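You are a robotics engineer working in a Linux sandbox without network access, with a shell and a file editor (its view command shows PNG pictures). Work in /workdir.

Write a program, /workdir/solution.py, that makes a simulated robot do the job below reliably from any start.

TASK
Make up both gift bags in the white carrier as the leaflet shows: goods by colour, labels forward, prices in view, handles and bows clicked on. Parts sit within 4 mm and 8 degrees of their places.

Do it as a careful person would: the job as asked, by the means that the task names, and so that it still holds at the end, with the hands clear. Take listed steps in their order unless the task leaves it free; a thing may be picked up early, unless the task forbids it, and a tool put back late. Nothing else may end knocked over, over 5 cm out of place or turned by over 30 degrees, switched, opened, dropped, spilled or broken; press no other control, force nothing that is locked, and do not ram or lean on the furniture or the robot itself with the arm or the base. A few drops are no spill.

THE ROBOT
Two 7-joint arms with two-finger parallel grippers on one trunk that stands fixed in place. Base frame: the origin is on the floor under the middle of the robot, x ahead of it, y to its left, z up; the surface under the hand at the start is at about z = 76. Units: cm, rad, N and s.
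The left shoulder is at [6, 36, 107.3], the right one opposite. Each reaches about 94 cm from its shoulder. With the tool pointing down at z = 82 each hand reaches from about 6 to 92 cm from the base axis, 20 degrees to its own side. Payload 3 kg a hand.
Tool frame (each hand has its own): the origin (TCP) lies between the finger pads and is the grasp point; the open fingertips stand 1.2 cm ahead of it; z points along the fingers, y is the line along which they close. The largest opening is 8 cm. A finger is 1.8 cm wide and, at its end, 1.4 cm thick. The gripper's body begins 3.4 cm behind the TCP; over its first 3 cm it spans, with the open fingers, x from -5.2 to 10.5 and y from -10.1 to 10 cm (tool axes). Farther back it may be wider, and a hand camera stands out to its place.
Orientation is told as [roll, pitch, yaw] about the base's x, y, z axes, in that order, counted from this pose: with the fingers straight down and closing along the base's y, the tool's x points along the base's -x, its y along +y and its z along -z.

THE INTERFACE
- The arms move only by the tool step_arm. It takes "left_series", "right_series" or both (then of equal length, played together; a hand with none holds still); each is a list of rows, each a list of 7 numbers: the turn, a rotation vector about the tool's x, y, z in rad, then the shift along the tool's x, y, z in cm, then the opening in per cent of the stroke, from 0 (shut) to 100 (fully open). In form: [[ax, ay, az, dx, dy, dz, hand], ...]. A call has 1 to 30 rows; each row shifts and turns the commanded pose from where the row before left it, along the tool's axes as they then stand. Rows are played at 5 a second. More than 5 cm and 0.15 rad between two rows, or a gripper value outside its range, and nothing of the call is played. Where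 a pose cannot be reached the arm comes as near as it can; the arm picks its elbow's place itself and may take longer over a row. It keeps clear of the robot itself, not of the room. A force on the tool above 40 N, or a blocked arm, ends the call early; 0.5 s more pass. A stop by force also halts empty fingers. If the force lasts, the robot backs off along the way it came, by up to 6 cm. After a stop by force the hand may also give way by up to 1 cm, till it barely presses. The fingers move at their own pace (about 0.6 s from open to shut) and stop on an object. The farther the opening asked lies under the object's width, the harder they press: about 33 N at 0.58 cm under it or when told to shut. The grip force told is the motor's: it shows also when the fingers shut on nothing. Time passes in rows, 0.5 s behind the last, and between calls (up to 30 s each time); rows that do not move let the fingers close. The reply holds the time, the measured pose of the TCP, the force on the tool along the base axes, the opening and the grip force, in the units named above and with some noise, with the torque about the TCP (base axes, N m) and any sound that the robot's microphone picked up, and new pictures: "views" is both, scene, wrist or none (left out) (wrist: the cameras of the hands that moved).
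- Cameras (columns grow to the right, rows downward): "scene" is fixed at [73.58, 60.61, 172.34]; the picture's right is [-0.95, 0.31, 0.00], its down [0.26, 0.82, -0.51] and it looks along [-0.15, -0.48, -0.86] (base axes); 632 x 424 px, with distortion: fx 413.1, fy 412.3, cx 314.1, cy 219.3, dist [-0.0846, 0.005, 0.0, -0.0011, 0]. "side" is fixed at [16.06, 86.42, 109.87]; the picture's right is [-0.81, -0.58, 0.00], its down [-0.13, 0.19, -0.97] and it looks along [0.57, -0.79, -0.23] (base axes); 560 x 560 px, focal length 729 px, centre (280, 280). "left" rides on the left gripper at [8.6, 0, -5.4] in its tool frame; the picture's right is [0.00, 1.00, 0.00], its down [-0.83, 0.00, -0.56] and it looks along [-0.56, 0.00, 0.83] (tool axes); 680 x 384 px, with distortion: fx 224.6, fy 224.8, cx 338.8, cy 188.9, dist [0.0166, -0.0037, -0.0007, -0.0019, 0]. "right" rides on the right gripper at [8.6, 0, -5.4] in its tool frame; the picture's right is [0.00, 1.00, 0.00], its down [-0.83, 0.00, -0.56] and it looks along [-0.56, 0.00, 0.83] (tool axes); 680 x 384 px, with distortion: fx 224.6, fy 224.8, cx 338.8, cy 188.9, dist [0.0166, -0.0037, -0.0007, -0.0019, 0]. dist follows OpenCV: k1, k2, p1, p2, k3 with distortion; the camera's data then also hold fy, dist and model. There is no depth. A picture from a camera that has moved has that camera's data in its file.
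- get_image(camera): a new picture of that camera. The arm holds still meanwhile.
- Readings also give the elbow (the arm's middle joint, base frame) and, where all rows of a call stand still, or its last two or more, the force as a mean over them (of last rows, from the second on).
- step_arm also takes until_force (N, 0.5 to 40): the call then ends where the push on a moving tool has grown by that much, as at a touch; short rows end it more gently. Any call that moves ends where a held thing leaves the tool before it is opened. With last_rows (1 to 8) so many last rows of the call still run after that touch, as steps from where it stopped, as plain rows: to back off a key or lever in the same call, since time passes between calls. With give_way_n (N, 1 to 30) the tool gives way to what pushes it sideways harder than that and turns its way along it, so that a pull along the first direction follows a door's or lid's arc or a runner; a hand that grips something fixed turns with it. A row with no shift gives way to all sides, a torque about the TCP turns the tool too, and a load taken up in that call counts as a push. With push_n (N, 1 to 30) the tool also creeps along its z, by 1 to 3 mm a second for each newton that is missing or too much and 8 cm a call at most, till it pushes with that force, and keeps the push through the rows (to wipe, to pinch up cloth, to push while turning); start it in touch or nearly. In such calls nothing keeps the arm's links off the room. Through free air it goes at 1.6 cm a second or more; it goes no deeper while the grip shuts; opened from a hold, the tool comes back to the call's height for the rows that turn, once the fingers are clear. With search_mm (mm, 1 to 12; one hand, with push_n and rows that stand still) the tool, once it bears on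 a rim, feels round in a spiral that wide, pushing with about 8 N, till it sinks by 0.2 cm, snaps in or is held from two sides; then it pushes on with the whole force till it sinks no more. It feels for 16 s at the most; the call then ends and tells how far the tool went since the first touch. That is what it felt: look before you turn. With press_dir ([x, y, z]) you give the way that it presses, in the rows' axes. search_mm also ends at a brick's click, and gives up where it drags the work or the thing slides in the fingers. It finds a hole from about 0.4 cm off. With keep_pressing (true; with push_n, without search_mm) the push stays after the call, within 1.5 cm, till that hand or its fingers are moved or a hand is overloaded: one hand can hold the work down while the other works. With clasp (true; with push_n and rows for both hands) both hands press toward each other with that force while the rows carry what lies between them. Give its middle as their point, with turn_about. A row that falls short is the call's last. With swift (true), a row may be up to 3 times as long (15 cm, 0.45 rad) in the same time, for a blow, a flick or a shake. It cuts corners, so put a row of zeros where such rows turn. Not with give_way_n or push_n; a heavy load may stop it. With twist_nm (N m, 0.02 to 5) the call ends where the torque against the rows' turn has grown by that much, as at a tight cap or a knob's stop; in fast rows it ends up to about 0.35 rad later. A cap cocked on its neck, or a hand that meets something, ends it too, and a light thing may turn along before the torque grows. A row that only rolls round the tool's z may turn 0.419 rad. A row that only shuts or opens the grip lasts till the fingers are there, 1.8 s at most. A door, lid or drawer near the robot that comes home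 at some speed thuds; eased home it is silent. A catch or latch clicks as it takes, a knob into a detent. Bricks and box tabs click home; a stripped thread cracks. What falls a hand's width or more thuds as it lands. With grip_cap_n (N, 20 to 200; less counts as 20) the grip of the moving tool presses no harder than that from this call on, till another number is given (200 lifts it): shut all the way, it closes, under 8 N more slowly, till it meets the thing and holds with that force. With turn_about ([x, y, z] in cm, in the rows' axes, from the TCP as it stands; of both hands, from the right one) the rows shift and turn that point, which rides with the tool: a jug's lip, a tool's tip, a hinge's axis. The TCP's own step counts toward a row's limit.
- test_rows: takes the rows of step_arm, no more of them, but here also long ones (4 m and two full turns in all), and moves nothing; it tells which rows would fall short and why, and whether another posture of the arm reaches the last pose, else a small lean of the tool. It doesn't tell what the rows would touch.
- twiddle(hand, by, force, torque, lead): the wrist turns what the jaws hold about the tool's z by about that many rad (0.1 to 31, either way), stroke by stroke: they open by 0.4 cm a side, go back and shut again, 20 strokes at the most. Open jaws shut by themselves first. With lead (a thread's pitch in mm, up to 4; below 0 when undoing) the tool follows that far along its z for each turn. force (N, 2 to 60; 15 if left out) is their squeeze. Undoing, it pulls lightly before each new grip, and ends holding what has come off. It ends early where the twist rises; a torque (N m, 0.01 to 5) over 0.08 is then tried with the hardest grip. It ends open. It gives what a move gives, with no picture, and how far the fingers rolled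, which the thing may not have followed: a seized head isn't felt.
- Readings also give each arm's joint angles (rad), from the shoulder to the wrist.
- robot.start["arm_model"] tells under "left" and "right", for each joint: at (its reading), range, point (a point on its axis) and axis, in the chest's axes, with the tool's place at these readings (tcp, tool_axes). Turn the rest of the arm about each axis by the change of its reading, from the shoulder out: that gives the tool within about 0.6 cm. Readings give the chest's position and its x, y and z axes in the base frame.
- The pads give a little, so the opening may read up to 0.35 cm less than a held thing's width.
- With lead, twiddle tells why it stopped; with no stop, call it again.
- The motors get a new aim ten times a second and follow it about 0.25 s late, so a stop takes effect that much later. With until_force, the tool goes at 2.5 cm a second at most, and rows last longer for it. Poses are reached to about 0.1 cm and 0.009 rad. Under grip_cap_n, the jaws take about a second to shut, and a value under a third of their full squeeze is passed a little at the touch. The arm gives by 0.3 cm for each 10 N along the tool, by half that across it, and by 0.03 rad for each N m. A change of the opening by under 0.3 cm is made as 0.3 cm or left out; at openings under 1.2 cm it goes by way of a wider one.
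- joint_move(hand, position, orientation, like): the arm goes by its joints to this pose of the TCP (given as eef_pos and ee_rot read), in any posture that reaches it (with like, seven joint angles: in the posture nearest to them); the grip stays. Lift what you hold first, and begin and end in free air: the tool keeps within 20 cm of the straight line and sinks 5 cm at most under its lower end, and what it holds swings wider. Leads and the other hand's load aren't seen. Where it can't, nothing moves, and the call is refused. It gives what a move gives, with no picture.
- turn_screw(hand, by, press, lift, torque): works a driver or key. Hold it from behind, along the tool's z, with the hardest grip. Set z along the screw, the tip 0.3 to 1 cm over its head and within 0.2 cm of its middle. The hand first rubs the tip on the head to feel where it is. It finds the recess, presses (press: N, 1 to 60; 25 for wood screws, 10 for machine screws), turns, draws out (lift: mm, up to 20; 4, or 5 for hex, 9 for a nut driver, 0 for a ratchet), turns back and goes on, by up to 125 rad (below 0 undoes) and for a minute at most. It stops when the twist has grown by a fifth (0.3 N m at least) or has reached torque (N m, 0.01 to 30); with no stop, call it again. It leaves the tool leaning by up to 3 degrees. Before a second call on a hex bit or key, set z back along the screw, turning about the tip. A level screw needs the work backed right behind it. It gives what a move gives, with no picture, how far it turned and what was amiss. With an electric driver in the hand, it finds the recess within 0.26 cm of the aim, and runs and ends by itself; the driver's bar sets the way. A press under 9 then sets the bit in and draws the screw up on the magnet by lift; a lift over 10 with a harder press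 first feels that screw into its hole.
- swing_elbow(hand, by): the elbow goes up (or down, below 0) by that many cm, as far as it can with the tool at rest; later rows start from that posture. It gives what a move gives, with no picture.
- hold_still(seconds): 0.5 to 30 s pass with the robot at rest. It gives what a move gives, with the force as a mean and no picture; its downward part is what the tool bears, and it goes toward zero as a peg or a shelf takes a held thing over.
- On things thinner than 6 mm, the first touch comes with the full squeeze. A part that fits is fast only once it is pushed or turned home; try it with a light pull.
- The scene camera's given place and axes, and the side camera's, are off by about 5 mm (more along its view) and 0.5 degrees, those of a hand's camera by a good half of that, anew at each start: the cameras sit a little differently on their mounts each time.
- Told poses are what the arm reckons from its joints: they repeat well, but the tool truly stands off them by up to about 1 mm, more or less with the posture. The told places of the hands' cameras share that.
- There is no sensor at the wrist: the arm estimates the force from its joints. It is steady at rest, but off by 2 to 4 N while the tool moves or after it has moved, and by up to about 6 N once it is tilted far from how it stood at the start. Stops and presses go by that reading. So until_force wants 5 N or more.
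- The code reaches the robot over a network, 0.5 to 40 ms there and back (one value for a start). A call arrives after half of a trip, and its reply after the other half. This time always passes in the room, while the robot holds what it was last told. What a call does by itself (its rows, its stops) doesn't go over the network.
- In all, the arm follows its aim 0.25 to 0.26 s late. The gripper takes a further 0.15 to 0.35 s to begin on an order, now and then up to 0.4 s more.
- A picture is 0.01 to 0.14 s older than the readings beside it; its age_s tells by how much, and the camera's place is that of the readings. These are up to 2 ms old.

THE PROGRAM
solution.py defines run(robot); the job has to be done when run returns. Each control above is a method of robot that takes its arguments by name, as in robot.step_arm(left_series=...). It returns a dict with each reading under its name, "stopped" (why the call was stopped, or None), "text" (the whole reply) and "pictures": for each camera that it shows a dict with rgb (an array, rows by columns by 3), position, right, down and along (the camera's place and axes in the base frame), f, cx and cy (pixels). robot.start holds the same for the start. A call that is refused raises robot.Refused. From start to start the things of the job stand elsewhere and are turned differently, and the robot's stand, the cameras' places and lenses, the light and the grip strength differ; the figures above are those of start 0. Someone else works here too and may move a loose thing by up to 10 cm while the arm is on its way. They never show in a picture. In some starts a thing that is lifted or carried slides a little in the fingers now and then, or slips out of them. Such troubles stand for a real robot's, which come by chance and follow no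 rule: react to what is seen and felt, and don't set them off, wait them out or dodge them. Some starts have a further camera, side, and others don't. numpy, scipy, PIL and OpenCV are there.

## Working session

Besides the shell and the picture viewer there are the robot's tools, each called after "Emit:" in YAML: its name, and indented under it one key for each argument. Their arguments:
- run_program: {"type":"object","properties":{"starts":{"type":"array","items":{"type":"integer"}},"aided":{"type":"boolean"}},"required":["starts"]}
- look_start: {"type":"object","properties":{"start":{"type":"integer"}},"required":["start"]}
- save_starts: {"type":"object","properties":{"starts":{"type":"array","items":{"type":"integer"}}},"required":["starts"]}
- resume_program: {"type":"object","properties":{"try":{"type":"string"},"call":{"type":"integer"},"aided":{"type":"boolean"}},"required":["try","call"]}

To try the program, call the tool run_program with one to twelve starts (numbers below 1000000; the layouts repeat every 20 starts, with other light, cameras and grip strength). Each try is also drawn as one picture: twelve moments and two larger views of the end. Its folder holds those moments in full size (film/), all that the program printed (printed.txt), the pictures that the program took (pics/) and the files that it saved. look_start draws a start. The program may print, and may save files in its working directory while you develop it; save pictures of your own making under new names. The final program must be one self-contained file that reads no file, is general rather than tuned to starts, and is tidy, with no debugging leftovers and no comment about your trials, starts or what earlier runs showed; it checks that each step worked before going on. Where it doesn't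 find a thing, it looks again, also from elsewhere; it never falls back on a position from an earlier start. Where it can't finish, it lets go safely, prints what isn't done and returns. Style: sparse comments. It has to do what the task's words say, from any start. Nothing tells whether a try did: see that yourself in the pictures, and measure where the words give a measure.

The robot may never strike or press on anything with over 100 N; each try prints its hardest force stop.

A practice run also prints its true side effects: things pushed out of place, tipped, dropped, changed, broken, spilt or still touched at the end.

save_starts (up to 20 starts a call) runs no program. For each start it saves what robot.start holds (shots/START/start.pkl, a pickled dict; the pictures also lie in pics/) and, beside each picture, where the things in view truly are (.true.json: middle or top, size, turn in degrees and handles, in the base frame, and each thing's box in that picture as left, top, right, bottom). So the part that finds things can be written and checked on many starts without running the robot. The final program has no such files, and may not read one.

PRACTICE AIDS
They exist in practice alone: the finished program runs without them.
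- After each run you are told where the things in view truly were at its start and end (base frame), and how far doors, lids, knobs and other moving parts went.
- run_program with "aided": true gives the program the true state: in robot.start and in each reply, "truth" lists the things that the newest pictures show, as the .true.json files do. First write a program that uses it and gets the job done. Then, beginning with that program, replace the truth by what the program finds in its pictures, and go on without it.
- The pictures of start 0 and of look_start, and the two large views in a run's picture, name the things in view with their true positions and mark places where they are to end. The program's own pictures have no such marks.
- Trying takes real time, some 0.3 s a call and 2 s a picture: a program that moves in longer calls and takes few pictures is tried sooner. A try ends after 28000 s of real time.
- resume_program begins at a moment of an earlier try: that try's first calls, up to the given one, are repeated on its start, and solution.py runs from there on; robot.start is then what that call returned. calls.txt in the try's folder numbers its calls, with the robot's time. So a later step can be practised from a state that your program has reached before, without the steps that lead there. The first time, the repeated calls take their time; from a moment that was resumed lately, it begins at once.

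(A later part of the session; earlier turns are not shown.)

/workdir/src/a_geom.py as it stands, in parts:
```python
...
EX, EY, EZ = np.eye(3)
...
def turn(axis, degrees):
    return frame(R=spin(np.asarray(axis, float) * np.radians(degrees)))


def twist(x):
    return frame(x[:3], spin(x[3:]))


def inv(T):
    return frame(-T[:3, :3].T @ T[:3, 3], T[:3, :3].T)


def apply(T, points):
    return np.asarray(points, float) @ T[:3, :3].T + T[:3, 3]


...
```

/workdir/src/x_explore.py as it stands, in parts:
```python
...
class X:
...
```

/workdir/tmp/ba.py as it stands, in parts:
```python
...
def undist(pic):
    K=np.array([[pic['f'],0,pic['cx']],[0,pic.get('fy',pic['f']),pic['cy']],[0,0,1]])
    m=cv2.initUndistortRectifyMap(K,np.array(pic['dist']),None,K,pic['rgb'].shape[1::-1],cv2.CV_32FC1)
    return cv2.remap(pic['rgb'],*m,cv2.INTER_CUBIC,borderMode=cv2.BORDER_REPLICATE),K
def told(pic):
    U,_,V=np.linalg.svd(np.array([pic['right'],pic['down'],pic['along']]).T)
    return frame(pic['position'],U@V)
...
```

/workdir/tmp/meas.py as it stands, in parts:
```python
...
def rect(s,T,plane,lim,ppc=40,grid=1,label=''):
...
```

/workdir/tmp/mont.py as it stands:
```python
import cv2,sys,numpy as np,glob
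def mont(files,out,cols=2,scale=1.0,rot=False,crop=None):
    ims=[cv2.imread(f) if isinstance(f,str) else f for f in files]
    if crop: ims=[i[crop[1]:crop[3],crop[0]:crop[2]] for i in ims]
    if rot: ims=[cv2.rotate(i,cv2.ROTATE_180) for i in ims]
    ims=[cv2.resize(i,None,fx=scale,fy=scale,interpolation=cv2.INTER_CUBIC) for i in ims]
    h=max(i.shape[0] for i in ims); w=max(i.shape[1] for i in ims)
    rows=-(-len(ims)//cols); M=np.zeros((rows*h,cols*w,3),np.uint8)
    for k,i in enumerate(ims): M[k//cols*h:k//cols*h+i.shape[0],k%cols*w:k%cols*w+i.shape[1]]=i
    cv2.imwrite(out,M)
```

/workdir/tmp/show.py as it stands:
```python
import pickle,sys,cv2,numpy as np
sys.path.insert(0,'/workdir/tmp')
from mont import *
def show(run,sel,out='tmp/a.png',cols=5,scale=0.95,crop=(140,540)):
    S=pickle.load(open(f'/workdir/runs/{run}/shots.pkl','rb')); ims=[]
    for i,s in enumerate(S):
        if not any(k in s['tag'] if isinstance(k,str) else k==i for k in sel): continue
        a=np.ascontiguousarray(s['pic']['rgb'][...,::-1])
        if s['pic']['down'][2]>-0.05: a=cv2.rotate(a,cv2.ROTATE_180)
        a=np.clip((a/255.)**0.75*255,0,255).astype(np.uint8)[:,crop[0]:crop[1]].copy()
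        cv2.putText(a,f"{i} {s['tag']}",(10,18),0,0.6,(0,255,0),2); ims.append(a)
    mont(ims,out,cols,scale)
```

Emit:
run_program:
  starts: [0]
  aided: true

```text
start 0: the program ran to its end; ended at 296 s after 235 calls; force stops 7, the hardest at 322 N; side effects: none; picture: runs/006_start0/film.png
truly, at the start (base frame, cm): white bag carrier middle [72.5, -0.7, 77.2], turned -87.0 degrees; purple gift tote middle [77.4, 37.7, 81.5], turned -90.0 degrees; violet shower gel middle [61.8, -42.9, 85.3], turned -90.0 degrees; violet body mist middle [86.1, -17.3, 85.7], turned 94.0 degrees; purple rose pouf middle [61.1, 22.7, 81.4], turned -90.0 degrees; price flag middle [75.7, 22.0, 81.5], turned -90.0 degrees; orange gift tote middle [62.9, 43.7, 81.5], turned -76.0 degrees; citrus shower gel middle [74.1, -43.1, 85.3], turned -137.0 degrees; citrus body mist middle [59.8, -33.9, 86.5], turned -38.0 degrees; orange rose pouf middle [68.7, 22.7, 81.4], turned -90.0 degrees; price flag middle [81.2, 22.0, 81.5], turned -90.0 degrees; purple tote handle middle [79.8, -33.5, 85.0], turned -90.0 degrees; purple clip bow middle [56.9, -16.1, 77.3], turned -105.0 degrees; orange tote handle middle [85.3, -33.5, 85.0], turned -90.0 degrees; orange clip bow middle [70.0, -25.3, 80.9], turned -90.0 degrees; bag board middle [70.5, 31.5, 77.5], turned -90.0 degrees
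truly, at the end (base frame, cm): white bag carrier middle [72.5, -0.7, 77.2], turned -87.0 degrees; purple gift tote middle [77.4, 37.7, 81.5], turned -90.0 degrees; violet shower gel middle [61.5, -43.1, 85.3], turned -90.0 degrees; violet body mist middle [86.1, -17.4, 85.7], turned 95.0 degrees; purple rose pouf middle [61.1, 22.7, 81.4], turned -90.0 degrees; price flag middle [75.7, 22.0, 81.5], turned -90.0 degrees; orange gift tote middle [62.9, 43.7, 81.5], turned -76.0 degrees; citrus shower gel middle [73.9, -43.2, 85.3], turned -137.0 degrees; citrus body mist middle [59.7, -33.9, 86.5], turned -38.0 degrees; orange rose pouf middle [68.7, 22.7, 81.4], turned -90.0 degrees; price flag middle [81.2, 22.0, 81.5], turned -90.0 degrees; purple tote handle middle [79.8, -33.5, 85.0], turned -90.0 degrees; purple clip bow middle [56.5, -16.9, 77.3], turned -103.0 degrees; orange tote handle middle [85.3, -33.5, 85.0], turned -90.0 degrees; orange clip bow middle [70.0, -25.3, 80.9], turned -90.0 degrees; 25 dollar hang tag middle [58.8, 58.7, 76.0], turned 177.0 degrees
err 0.27 0.21 F [0.6, 1.5, -4.5] w 3.64
r [ 52.16  -3.95 105.77] err 0.28 0.27 F [-0.2, 1.3, -2.5] w 3.64
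r [ 52.18  -3.96 105.73] err 0.33 0.52 F [1.0, 0.7, -2.2] w 3.64
l [ 55.84  49.59 105.15] err 0.26 0.27 F [3.7, -0.8, -0.3] w 7.99
r [ 52.19  -3.97 105.72] err 0.34 0.33 F [-0.2, 0.5, -3.0] w 3.64
r [ 52.16  -3.95 115.7 ] err 0.34 0.65 F [-1.8, 1.8, -5.1] w 3.64
r [ 74.03 -43.08 114.04] err 0.09 0.49 F [0.0, 1.3, -4.7] w 3.64
r [ 74.03 -43.1   92.98] err 0.14 0.59 F [-0.8, 2.1, -3.4] w 3.64
STOP stopped in row 4 (right hand): the force on the tool changed by as much as was asked; the commanded pose now lies on the row's line, as far along as the tool got
r [ 74.03 -43.13  92.11] err 0.52 0.49 F [-2.4, 1.0, -0.6] w 3.64
right grip 6.05 0.0 [-2.4, 1.0, 2.1] [ 74.03 -43.13  92.11]
r [ 74.04 -43.15 104.06] err 0.05 0.11 F [-1.7, 0.6, 1.4] w 6.05
r [ 86.08 -17.31 105.87] err 0.17 0.22 F [-1.3, 1.5, -2.1] w 6.05
r [ 86.12 -17.31  93.77] err 0.07 0.18 F [-0.5, 1.5, -0.3] w 6.05
right grip 3.11 33.0 [-0.6, 1.8, -0.4] [ 86.11 -17.3   93.78]
hold [86.11, -17.3, 93.78] err 0.08 0.20 [-0.7, 1.7, -0.4] [-0.19, 0.19, -0.1] 3.11
r [ 86.07 -17.39 115.74] err 0.10 0.18 F [-1.3, 2.1, -1.1] w 3.11
hold [86.08, -17.37, 115.75] err 0.09 0.18 [-0.8, 2.1, -1.9] [-0.23, 0.11, -0.11] 3.11
r [ 52.16  -4.06 116.08] err 0.19 0.18 F [-2.2, 0.9, -2.1] w 3.11
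r [ 52.13  -4.08 106.04] err 0.16 0.52 F [-1.4, 0.9, -3.5] w 3.11
r [ 52.16  -4.11 106.06] err 0.20 0.36 F [-1.3, 1.3, -3.0] w 3.11
r [ 52.15  -4.05 106.04] err 0.16 0.10 F [-1.3, 0.6, -1.8] w 3.11
r [ 52.09  -4.02 106.06] err 0.11 0.43 F [-0.3, 0.3, -0.5] w 3.11
r [ 52.1   -4.01 106.09] err 0.13 0.43 F [-0.6, 0.0, -0.9] w 3.11
r [ 52.07  -4.07 106.05] err 0.11 0.22 F [-0.2, 1.0, -1.6] w 3.11
r [ 52.08  -4.12 106.05] err 0.15 0.41 F [0.6, 0.6, -2.6] w 3.11
l [ 55.89  59.57 105.18] err 0.27 0.28 F [1.9, 0.3, 2.0] w 7.99
r [ 52.1   -4.   106.03] err 0.10 0.32 F [1.1, 0.3, -2.1] w 3.11
r [ 52.13  -4.09 116.08] err 0.18 0.43 F [-0.5, 1.0, -3.2] w 3.11
r [ 86.08 -17.44 115.83] err 0.19 0.43 F [-0.2, 2.1, -4.1] w 3.11
r [ 86.13 -17.42  94.75] err 0.13 0.43 F [0.1, 2.4, -1.2] w 3.11
STOP stopped in row 4 (right hand): the force on the tool changed by as much as was asked; the commanded pose now lies on the row's line, as far along as the tool got
r [ 86.16 -17.38  93.79] err 0.60 0.37 F [-1.0, 2.0, -1.4] w 3.11
right grip 6.01 0.0 [-0.2, 0.8, 2.0] [ 86.15 -17.4   93.69]
r [ 86.2  -17.35 105.63] err 0.17 0.26 F [0.6, 1.8, -0.8] w 6.01
```

```bash
cd /workdir; cut -c1-135 runs/006_start0/printed.txt | sed -n '15,40p'; grep -n "STOP\|False" runs/006_start0/printed.txt | cut -c1-200; python3 -c "
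import sys; sys.path.insert(0,'tmp')
from show import *
show('006_start0',['pre','grip','up','own',9,11,13,15,19,23,28,32,36,38,41,44,49,52,60,62,64,72,74],cols=7,scale=0.68)"
```

```text
left grip 7.99 0.1 [0.1, -0.1, 0.5] [ 53.4   22.25 102.51]
r [ 59.8  -16.83 103.27] err 0.10 0.41 F [3.2, -0.3, -1.0] w 2.84
r [ 59.8  -16.82  80.23] err 0.08 0.31 F [-0.1, 2.8, -0.3] w 2.84
STOP stopped in row 4 (right hand): the force on the tool changed by as much as was asked; the commanded pose now lies on the row's lin
r [ 59.84 -16.83  79.16] err 1.97 0.31 F [1.2, 2.5, -0.1] w 2.84
hold [59.85, -16.82, 79.17] err 0.02 0.00 [1.4, 2.7, -0.2] [-0.34, 0.39, -0.07] 2.84
right grip 0.0 23.0 [1.1, 2.4, -1.3] [ 59.81 -16.83  79.18]
hold [59.81, -16.82, 79.19] err 0.04 0.00 [1.1, 2.3, -1.3] [-0.24, 0.28, 0.05] 0.0
r [ 59.72 -16.95 101.29] err 0.21 0.11 F [0.6, 1.7, -2.4] w 0.0
hold [59.72, -16.94, 101.25] err 0.19 0.00 [0.7, 1.6, -2.1] [-0.27, 0.17, 0.11] 0.0
r [ 58.91  -4.3  102.12] err 0.34 0.31 F [-1.5, 0.7, 0.0] w 0.0
r [ 55.65  -7.16 102.09] err 0.21 0.47 F [0.5, 2.3, -1.0] w 0.0
l [ 53.43  27.27 102.54] err 0.05 0.16 F [-0.5, -1.6, 0.4] w 7.99
l [ 55.97   3.68 106.14] err 0.08 0.43 F [2.2, -0.4, 1.5] w 7.99
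True
r [ 55.64  -7.14 102.11] err 0.21 0.47 F [-0.1, 2.8, -1.0] w 0.0
r [ 57.5   -6.71 102.11] err 0.18 0.18 F [-1.0, -0.2, 0.3] w 0.0
r [ 59.13  -5.83 102.07] err 0.76 2.04 F [9.3, -7.3, 1.3] w 0.0
STOP stopped in row 4 (right hand): the force on the tool passed its limit at 52 N (the readings are from after the stop) (hand on the 
r [ 59.96  -6.02 102.01] err 2.89 28.07 F [4.6, 1.8, -0.2] w 0.0
STOP stopped in row 4 (right hand): the force on the tool passed its limit at 55 N (the readings are from after the stop) (hand on the 
r [ 60.59  -6.1  102.  ] err 5.09 52.28 F [3.0, 1.1, -0.6] w 0.0
STOP stopped in row 4 (right hand): the force on the tool passed its limit at 49 N (the readings are from after the stop) (hand on the 
r [ 60.96  -6.27 101.92] err 7.05 78.21 F [5.4, 0.6, -1.9] w 0.0
STOP stopped in row 3 (right hand): the force on the tool passed its limit at 50 N (the readings are from after the stop) (hand on the 
r [ 61.25  -6.26 101.89] err 8.34 106.61 F [0.8, 1.0, 0.5] w 0.0
18:STOP stopped in row 4 (right hand): the force on the tool changed by as much as was asked; the commanded pose now lies on the row's line, as far along as the tool got
33:STOP stopped in row 4 (right hand): the force on the tool passed its limit at 52 N (the readings are from after the stop) (hand on the other arm); the commanded pose is now the measured one
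35:STOP stopped in row 4 (right hand): the force on the tool passed its limit at 55 N (the readings are from after the stop) (hand on the other arm); the commanded pose is now the measured one
37:STOP stopped in row 4 (right hand): the force on the tool passed its limit at 49 N (the readings are from after the stop) (hand on the other arm); the commanded pose is now the measured one
39:STOP stopped in row 3 (right hand): the force on the tool passed its limit at 50 N (the readings are from after the stop) (hand on the other arm); the commanded pose is now the measured one
41:STOP stopped in row 4 (right hand): the force on the tool passed its limit at 56 N (the readings are from after the stop) (hand on the other arm); the commanded pose is now the measured one
43:STOP stopped in row 4 (right hand): the force on the tool passed its limit at 51 N (the readings are from after the stop) (hand on the other arm); the commanded pose is now the measured one
76:         3.064     , -1.07930673]]), array([False]))
78:         3.064     ,  0.93132395]]), array([False]))
81:STOP stopped in row 5 (right hand): the force on the tool passed its limit at 322 N (the readings are from after the stop); the commanded pose is now the measured one
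107:STOP stopped in row 4 (right hand): the force on the tool changed by as much as was asked; the commanded pose now lies on the row's line, as far along as the tool got
133:STOP stopped in row 3 (right hand): the force on the tool changed by as much as was asked; the commanded pose now lies on the row's line, as far along as the tool got
159:STOP stopped in row 4 (right hand): the force on the tool changed by as much as was asked; the commanded pose now lies on the row's line, as far along as the tool got
182:STOP stopped in row 4 (right hand): the force on the tool changed by as much as was asked; the commanded pose now lies on the row's line, as far along as the tool got
```

View /workdir/tmp/a.png

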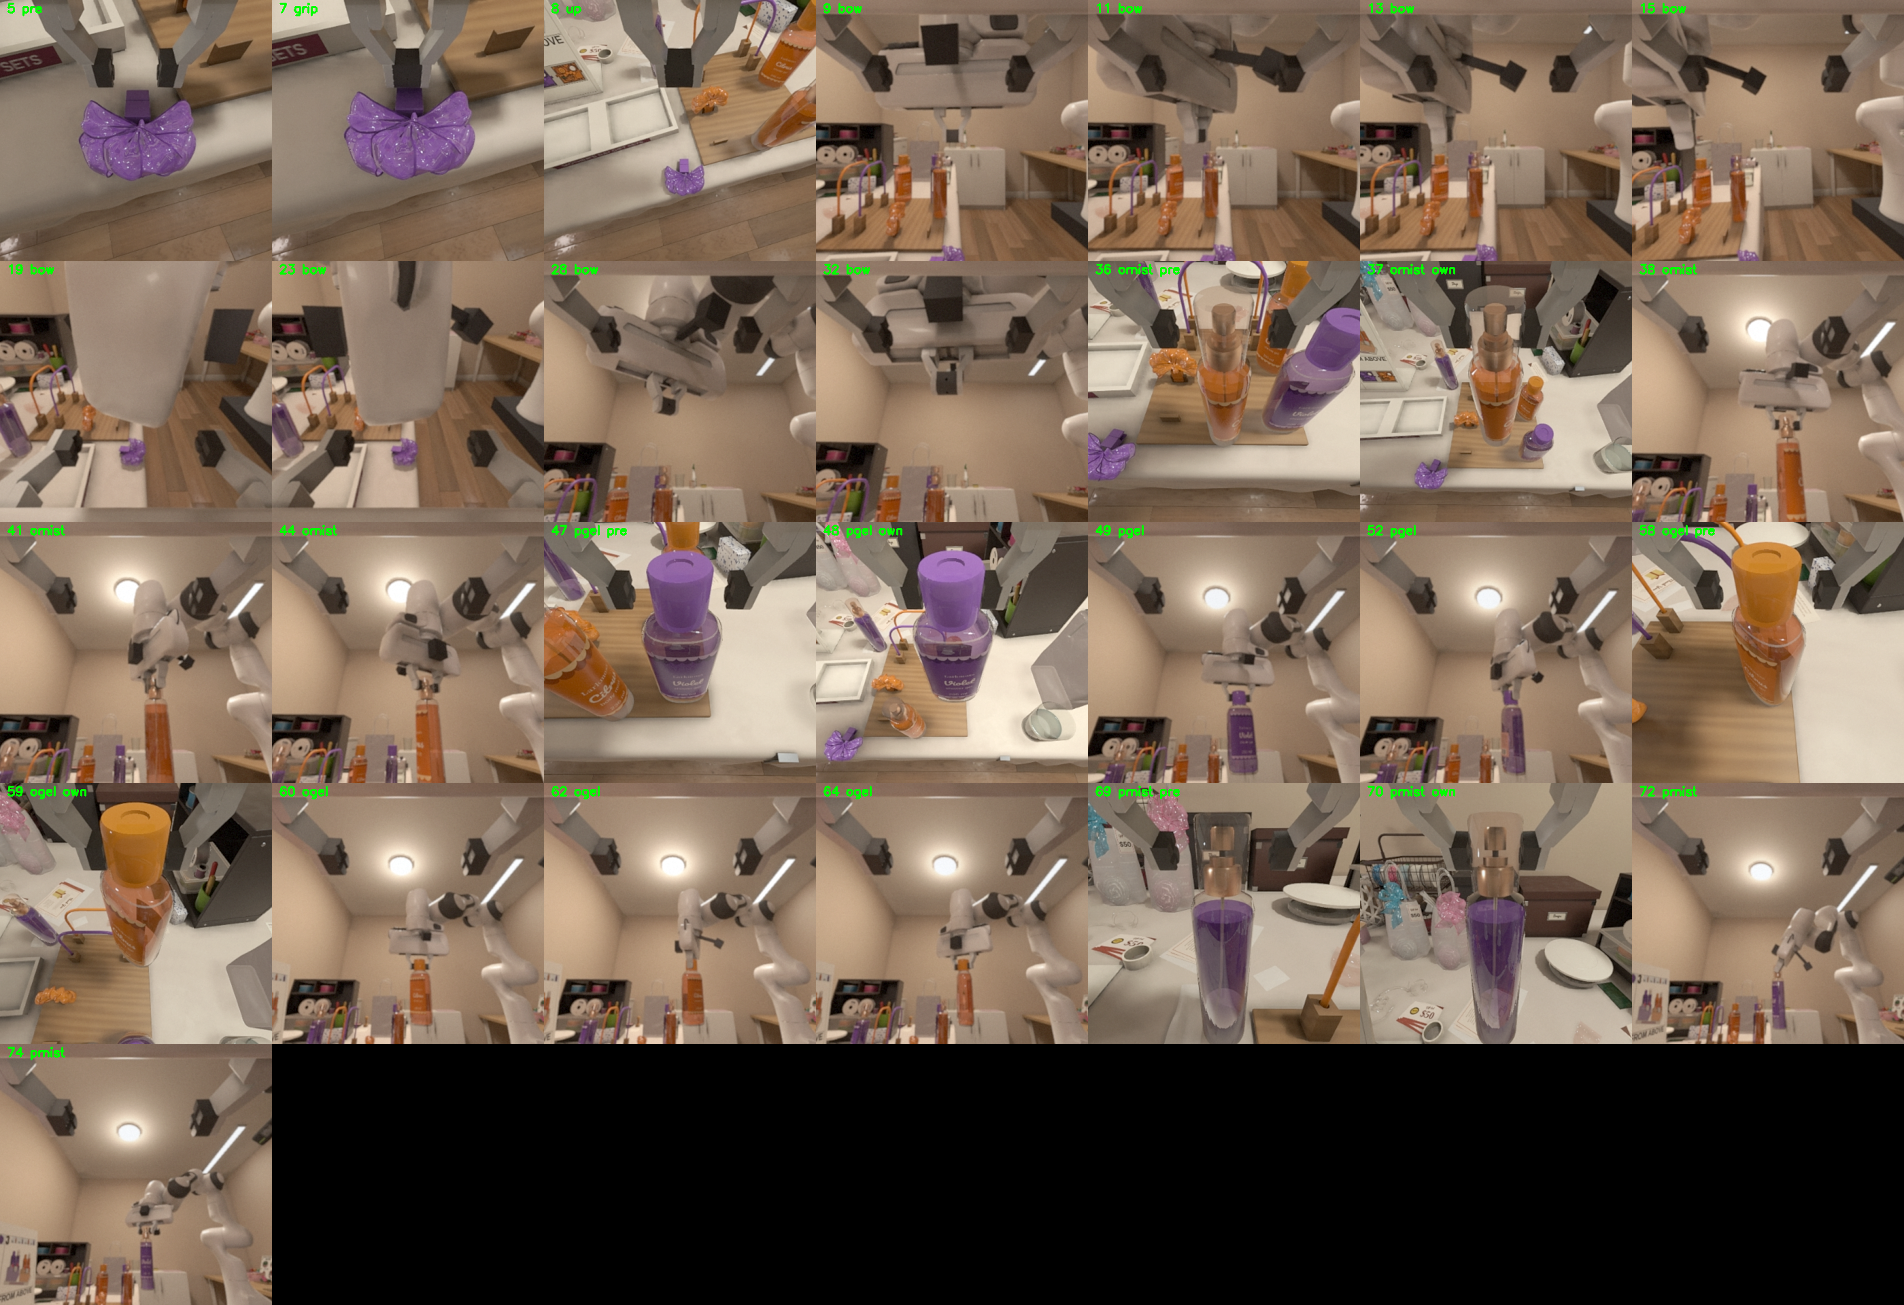

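```bash
cd /workdir
python3 - <<'E'
exec(open('tmp/meas.py').read())
__name__='x'; exec(open('tmp/ba.py').read())
S=pickle.load(open('runs/006_start0/shots.pkl','rb'))
D={'left':twist(np.r_[-0.243,0.18,-0.339,np.radians([-0.14,-0.032,-0.209])]),'right':twist(np.r_[-0.085,0.01,0.149,np.radians([-0.194,0.176,-0.118])])}
for s in S:
    s['C']=told(s['pic'])@D[s['hand']]; s['im'],s['K']=undist(s['pic']); del s['pic']['rgb']
pickle.dump(S,open('tmp/S6.pkl','wb'))
for i in (9,19,23,28,32,38,41,49,52,60,62): print(i,apply(inv(S[i]['poses']['right']),S[i]['C'][:3,3]),end='; ')
F=lambda i:S[i]['poses']['right']@turn(EY,180)
ims=[rect(S[9],F(9),('x',0),(-13,13,-2,16),22,2,'9'),rect(S[62],F(62),('y',0),(-13,13,-2,30),15,2,'62'),rect(S[60],F(60),('x',0),(-13,13,-2,30),15,2,'60'),
rect(S[41],F(41),('y',0),(-13,13,-2,18),22,2,'41'),rect(S[28],F(28),('z',3.4),(-12,12,-12,12),20,2,'28'),rect(S[32],F(32),('z',3.4),(-12,12,-12,12),20,2,'32')]
mont(ims,'tmp/a.png',3)
E
```

```text
9 [20.578 -1.581 -0.009]; 19 [ -2.308 -14.558  -8.16 ]; 23 [-1.287 14.85  -8.252]; 28 [16.225  8.     7.807]; 32 [-12.444   1.307   7.77 ]; 38 [29.207  9.172  8.923]; 41 [-14.805  26.839   8.887]; 49 [39.101 10.859  8.874]; 52 [-18.506  36.065   8.989]; 60 [49.132 12.01   8.37 ]; 62 [ 7.394 50.042  8.429]; 
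```

View /workdir/tmp/a.png

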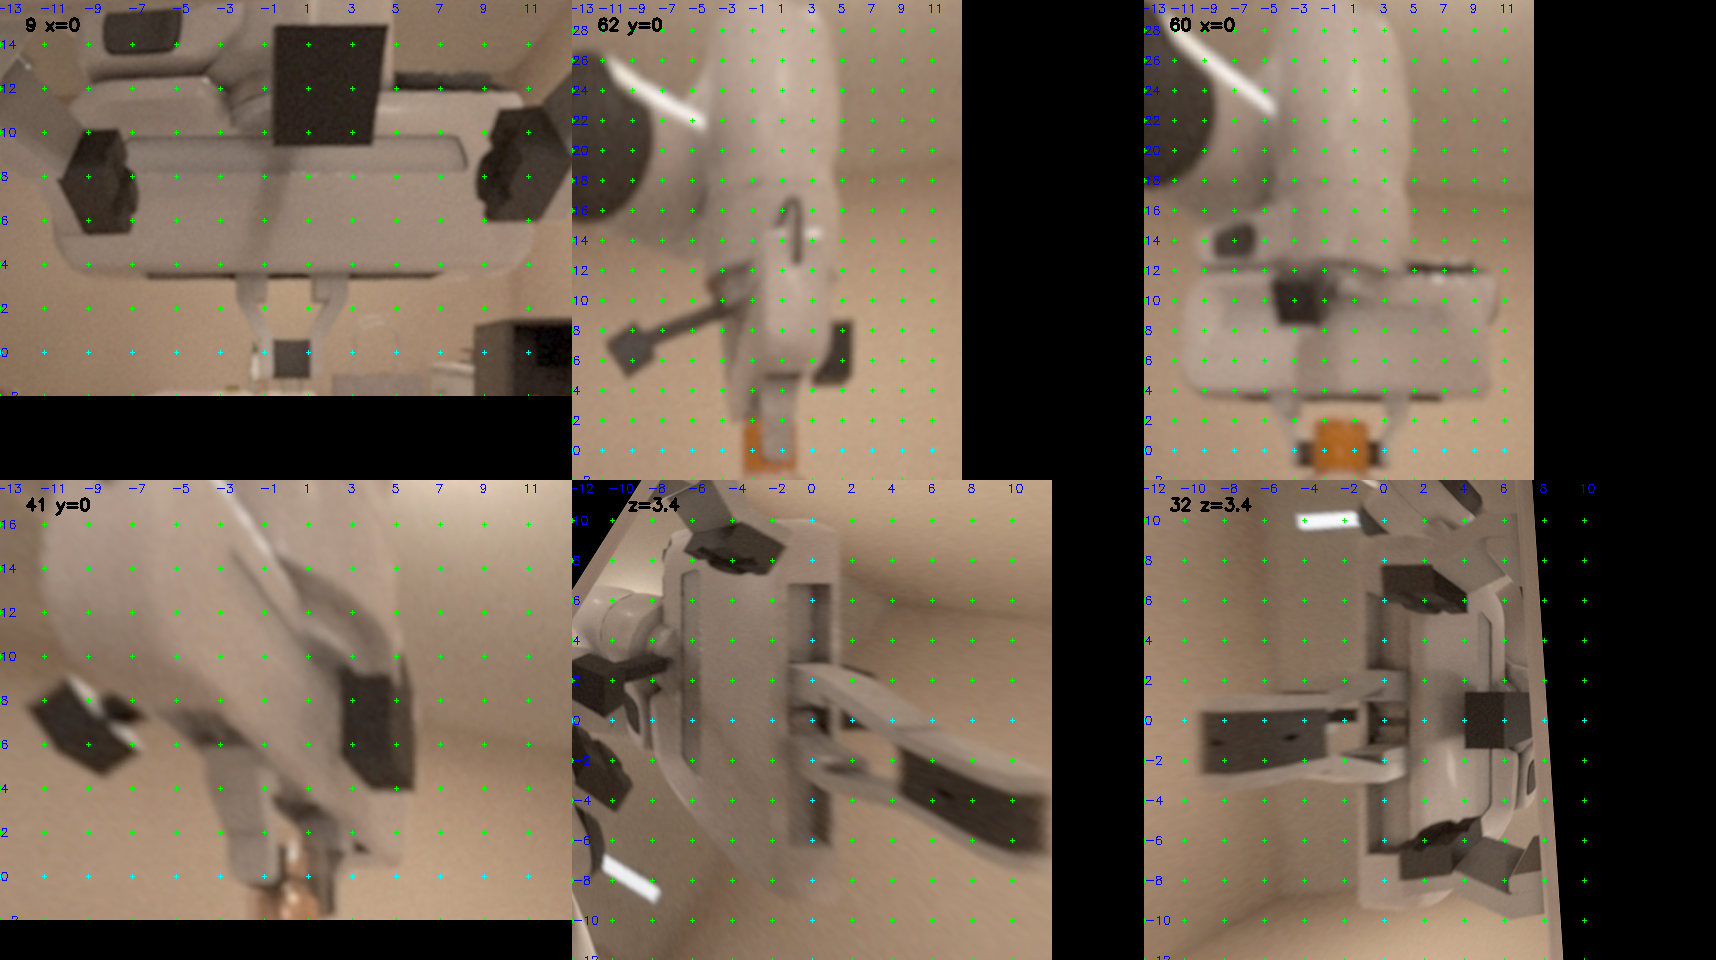

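```bash
cd /workdir && ls -la . src tmp runs && cat src/a_geom.py
```

```text
.:
total 52
drwxr-xr-x  8 agent agent  4096 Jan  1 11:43 .
drwxr-xr-x 22 root  root   4096 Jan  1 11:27 ..
drwxr-xr-x  2 agent agent  4096 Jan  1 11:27 pics
drwxr-xr-x  7 agent agent  4096 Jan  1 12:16 runs
drwxr-xr-x 22 agent agent  4096 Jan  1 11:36 shots
-rw-r--r--  1 agent agent 15618 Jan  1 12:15 solution.py
drwxr-xr-x  2 agent agent  4096 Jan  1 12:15 src
drwxr-xr-x  3 agent agent  4096 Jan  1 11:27 start0
drwxr-xr-x  2 agent agent  4096 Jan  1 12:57 tmp

runs:
total 28
drwxr-xr-x 7 agent agent 4096 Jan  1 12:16 .
drwxr-xr-x 8 agent agent 4096 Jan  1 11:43 ..
drwxr-xr-x 3 agent agent 4096 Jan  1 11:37 002_start11
drwxr-xr-x 4 agent agent 4096 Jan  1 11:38 003_start0
drwxr-xr-x 4 agent agent 4096 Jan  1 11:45 004_start0
drwxr-xr-x 4 agent agent 4096 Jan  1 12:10 005_start0
drwxr-xr-x 4 agent agent 4096 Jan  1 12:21 006_start0

src:
total 56
drwxr-xr-x 2 agent agent 4096 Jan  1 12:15 .
drwxr-xr-x 8 agent agent 4096 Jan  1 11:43 ..
-rw-r--r-- 1 agent agent 4553 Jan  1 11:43 a_geom.py
-rw-r--r-- 1 agent agent  489 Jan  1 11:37 e1.py
-rw-r--r-- 1 agent agent 4493 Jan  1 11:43 e2.py
-rw-r--r-- 1 agent agent 5689 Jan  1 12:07 e3.py
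-rw-r--r-- 1 agent agent 5353 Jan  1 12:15 e4.py
-rw-r--r-- 1 agent agent 5712 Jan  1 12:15 x_explore.py
-rw-r--r-- 1 agent agent 2357 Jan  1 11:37 xlib.py

tmp:
total 130992
drwxr-xr-x 2 agent agent     4096 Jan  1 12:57 .
drwxr-xr-x 8 agent agent     4096 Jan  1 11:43 ..
-rw-r--r-- 1 agent agent 58096710 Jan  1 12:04 S0.pkl
-rw-r--r-- 1 agent agent 60608497 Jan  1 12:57 S6.pkl
-rw-r--r-- 1 agent agent  1285838 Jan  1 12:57 a.png
-rw-r--r-- 1 agent agent  1278136 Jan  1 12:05 b.png
-rw-r--r-- 1 agent agent     3514 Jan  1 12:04 ba.py
-rw-r--r-- 1 agent agent  2900664 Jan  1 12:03 c.png
-rw-r--r-- 1 agent agent  1950976 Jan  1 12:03 d.png
-rw-r--r-- 1 agent agent  4002586 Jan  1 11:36 m0.png
-rw-r--r-- 1 agent agent  3967861 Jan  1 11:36 m1.png
-rw-r--r-- 1 agent agent     1502 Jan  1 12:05 meas.py
-rw-r--r-- 1 agent agent      628 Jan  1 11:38 mont.py
-rw-r--r-- 1 agent agent      668 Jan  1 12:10 show.py
-rw-r--r-- 1 agent agent      303 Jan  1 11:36 truth.py
import cv2
import numpy as np
from scipy.spatial.transform import Rotation

HANDS = ("left", "right")
TABLE = 76.0
EX, EY, EZ = np.eye(3)


# ---------------------------------------------------------------- frames

def frame(p=(0, 0, 0), R=None):
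    T = np.eye(4)
    T[:3, 3] = p
    if R is not None:
        T[:3, :3] = R
    return T


def shift(x=0.0, y=0.0, z=0.0):
    return frame((x, y, z))


def spin(vector):
    return cv2.Rodrigues(np.asarray(vector, float))[0]


def turn(axis, degrees):
    return frame(R=spin(np.asarray(axis, float) * np.radians(degrees)))


def twist(x):
    return frame(x[:3], spin(x[3:]))


def inv(T):
    return frame(-T[:3, :3].T @ T[:3, 3], T[:3, :3].T)


def apply(T, points):
    return np.asarray(points, float) @ T[:3, :3].T + T[:3, 3]


def moved(T, by):
    return frame(T[:3, 3] + by, T[:3, :3])


def rotvec(R):
    return Rotation.from_matrix(R[..., :3, :3]).as_rotvec()


def apart(A, B):
    """Distance (cm) and angle (degrees) between two frames."""
    return np.linalg.norm(A[:3, 3] - B[:3, 3]), np.degrees(np.linalg.norm(rotvec(inv(A) @ B)))


def unit(v):
    v = np.asarray(v, float)
    return v / np.maximum(np.linalg.norm(v, axis=-1, keepdims=True), 1e-9)


def heading(v):
    return np.degrees(np.arctan2(v[1], v[0]))


def upright(x, y, z, yaw):
    return shift(x, y, z) @ turn(EZ, yaw)


DOWN = turn(EY, 180)


# ---------------------------------------------------------------- arm kinematics

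SHOULDER = {"left": np.array([6.0, 36.0, 107.3]), "right": np.array([6.0, -36.0, 107.3])}
JOINT_SIGN = {"left": np.array([-1.0, 1, -1, 1, -1, 1, -1]), "right": np.ones(7)}
JOINT_LOW = np.array([-2.862, -1.728, -2.862, 0.47, -2.862, -0.576, -3.648])
JOINT_HIGH = np.array([2.862, 1.728, 2.862, 3.037, 2.862, 3.124, 2.077])
LINKS = np.array([[0, 0, 0], [0, 0, 0], [8.25, 0, 31.6], [-8.25, 0, 38.4], [0, 0, 0], [-8.8, 0, 20.7], [0, 0, 0]])
LEVER = 30.0


def chain(hand, q):
    """Tool frames, joint points and joint axes for a batch of postures."""
    n = len(q)
    R, p = np.tile(np.eye(3), (n, 1, 1)), np.tile(SHOULDER[hand], (n, 1))
    points, axes = np.empty((n, 7, 3)), np.empty((n, 7, 3))
    a = q * JOINT_SIGN[hand]
    cos, sin = np.cos(a)[..., None], np.sin(a)[..., None]
    for j in range(7):
        k, u, v = (1, 2, 0) if j % 2 else (2, 0, 1)
        points[:, j], axes[:, j] = p, R[:, :, k] * JOINT_SIGN[hand][j]
        R[:, :, u], R[:, :, v] = (cos[:, j] * R[:, :, u] + sin[:, j] * R[:, :, v],
                                  cos[:, j] * R[:, :, v] - sin[:, j] * R[:, :, u])
        p = p + R @ LINKS[j]
    T = np.tile(np.eye(4), (n, 1, 1))
    T[:, :3, :3], T[:, :3, 3] = R, p
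    return T, points, axes


def solve_arm(hand, goals, q, rounds=40, margin=0.06):
    """Damped least squares from postures q; returns the postures and which goals they meet."""
    q = np.array(q, float)
    low, high = JOINT_LOW + margin, JOINT_HIGH - margin
    for i in range(rounds + 1):
        T, points, axes = chain(hand, q)
        error = np.hstack([(goals[:, :3, 3] - T[:, :3, 3]) / LEVER,
                           rotvec(goals[:, :3, :3] @ T[:, :3, :3].transpose(0, 2, 1))])
        size = np.linalg.norm(error, axis=1)
        if i == rounds or (i > 1 and size.max() < 1e-3):
            break
        J = np.concatenate([np.cross(axes, T[:, None, :3, 3] - points) / LEVER, axes], 2).transpose(0, 2, 1)
        wish = (np.clip(low + 0.4 - q, 0, None) - np.clip(q - high + 0.4, 0, None)) * 0.3
        wish[:, 2] -= 0.05 * q[:, 2]
        wish *= i < rounds - 3
        back = J.transpose(0, 2, 1) @ np.linalg.inv(J @ J.transpose(0, 2, 1) + 2e-3 * np.eye(6))
        step = wish + (back @ (error - (J @ wish[..., None])[..., 0])[..., None])[..., 0]
        q = np.clip(q + step / np.maximum(1, np.abs(step).max(1, keepdims=True) / 0.4), low, high)
    return q, size < 4e-3


def postures(hand, goals):
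    """Elbow-up postures for a batch of tool frames, and which of them are within reach."""
    goals = np.asarray(goals)
    side = JOINT_SIGN[hand][0]
    offset = goals[:, :3, 3] - 20.7 * goals[:, :3, 2] - SHOULDER[hand]
    q = np.tile([0.0, 0.35, 0.0, 1.7, 0.0, 1.1, 0.0], (len(goals), 1))
    q[:, 0] = np.arctan2(offset[:, 1], offset[:, 0]) * side
    change = Rotation.from_matrix(chain(hand, q)[0][:, :3, :3].transpose(0, 2, 1) @ goals[:, :3, :3]).as_quat()
    roll = 2 * np.arctan2(change[:, 2], change[:, 3]) * side
    q[:, 6] = np.clip((roll + 0.785 + np.pi) % (2 * np.pi) - np.pi - 0.785, JOINT_LOW[6], JOINT_HIGH[6])
    return solve_arm(hand, goals, q)
```

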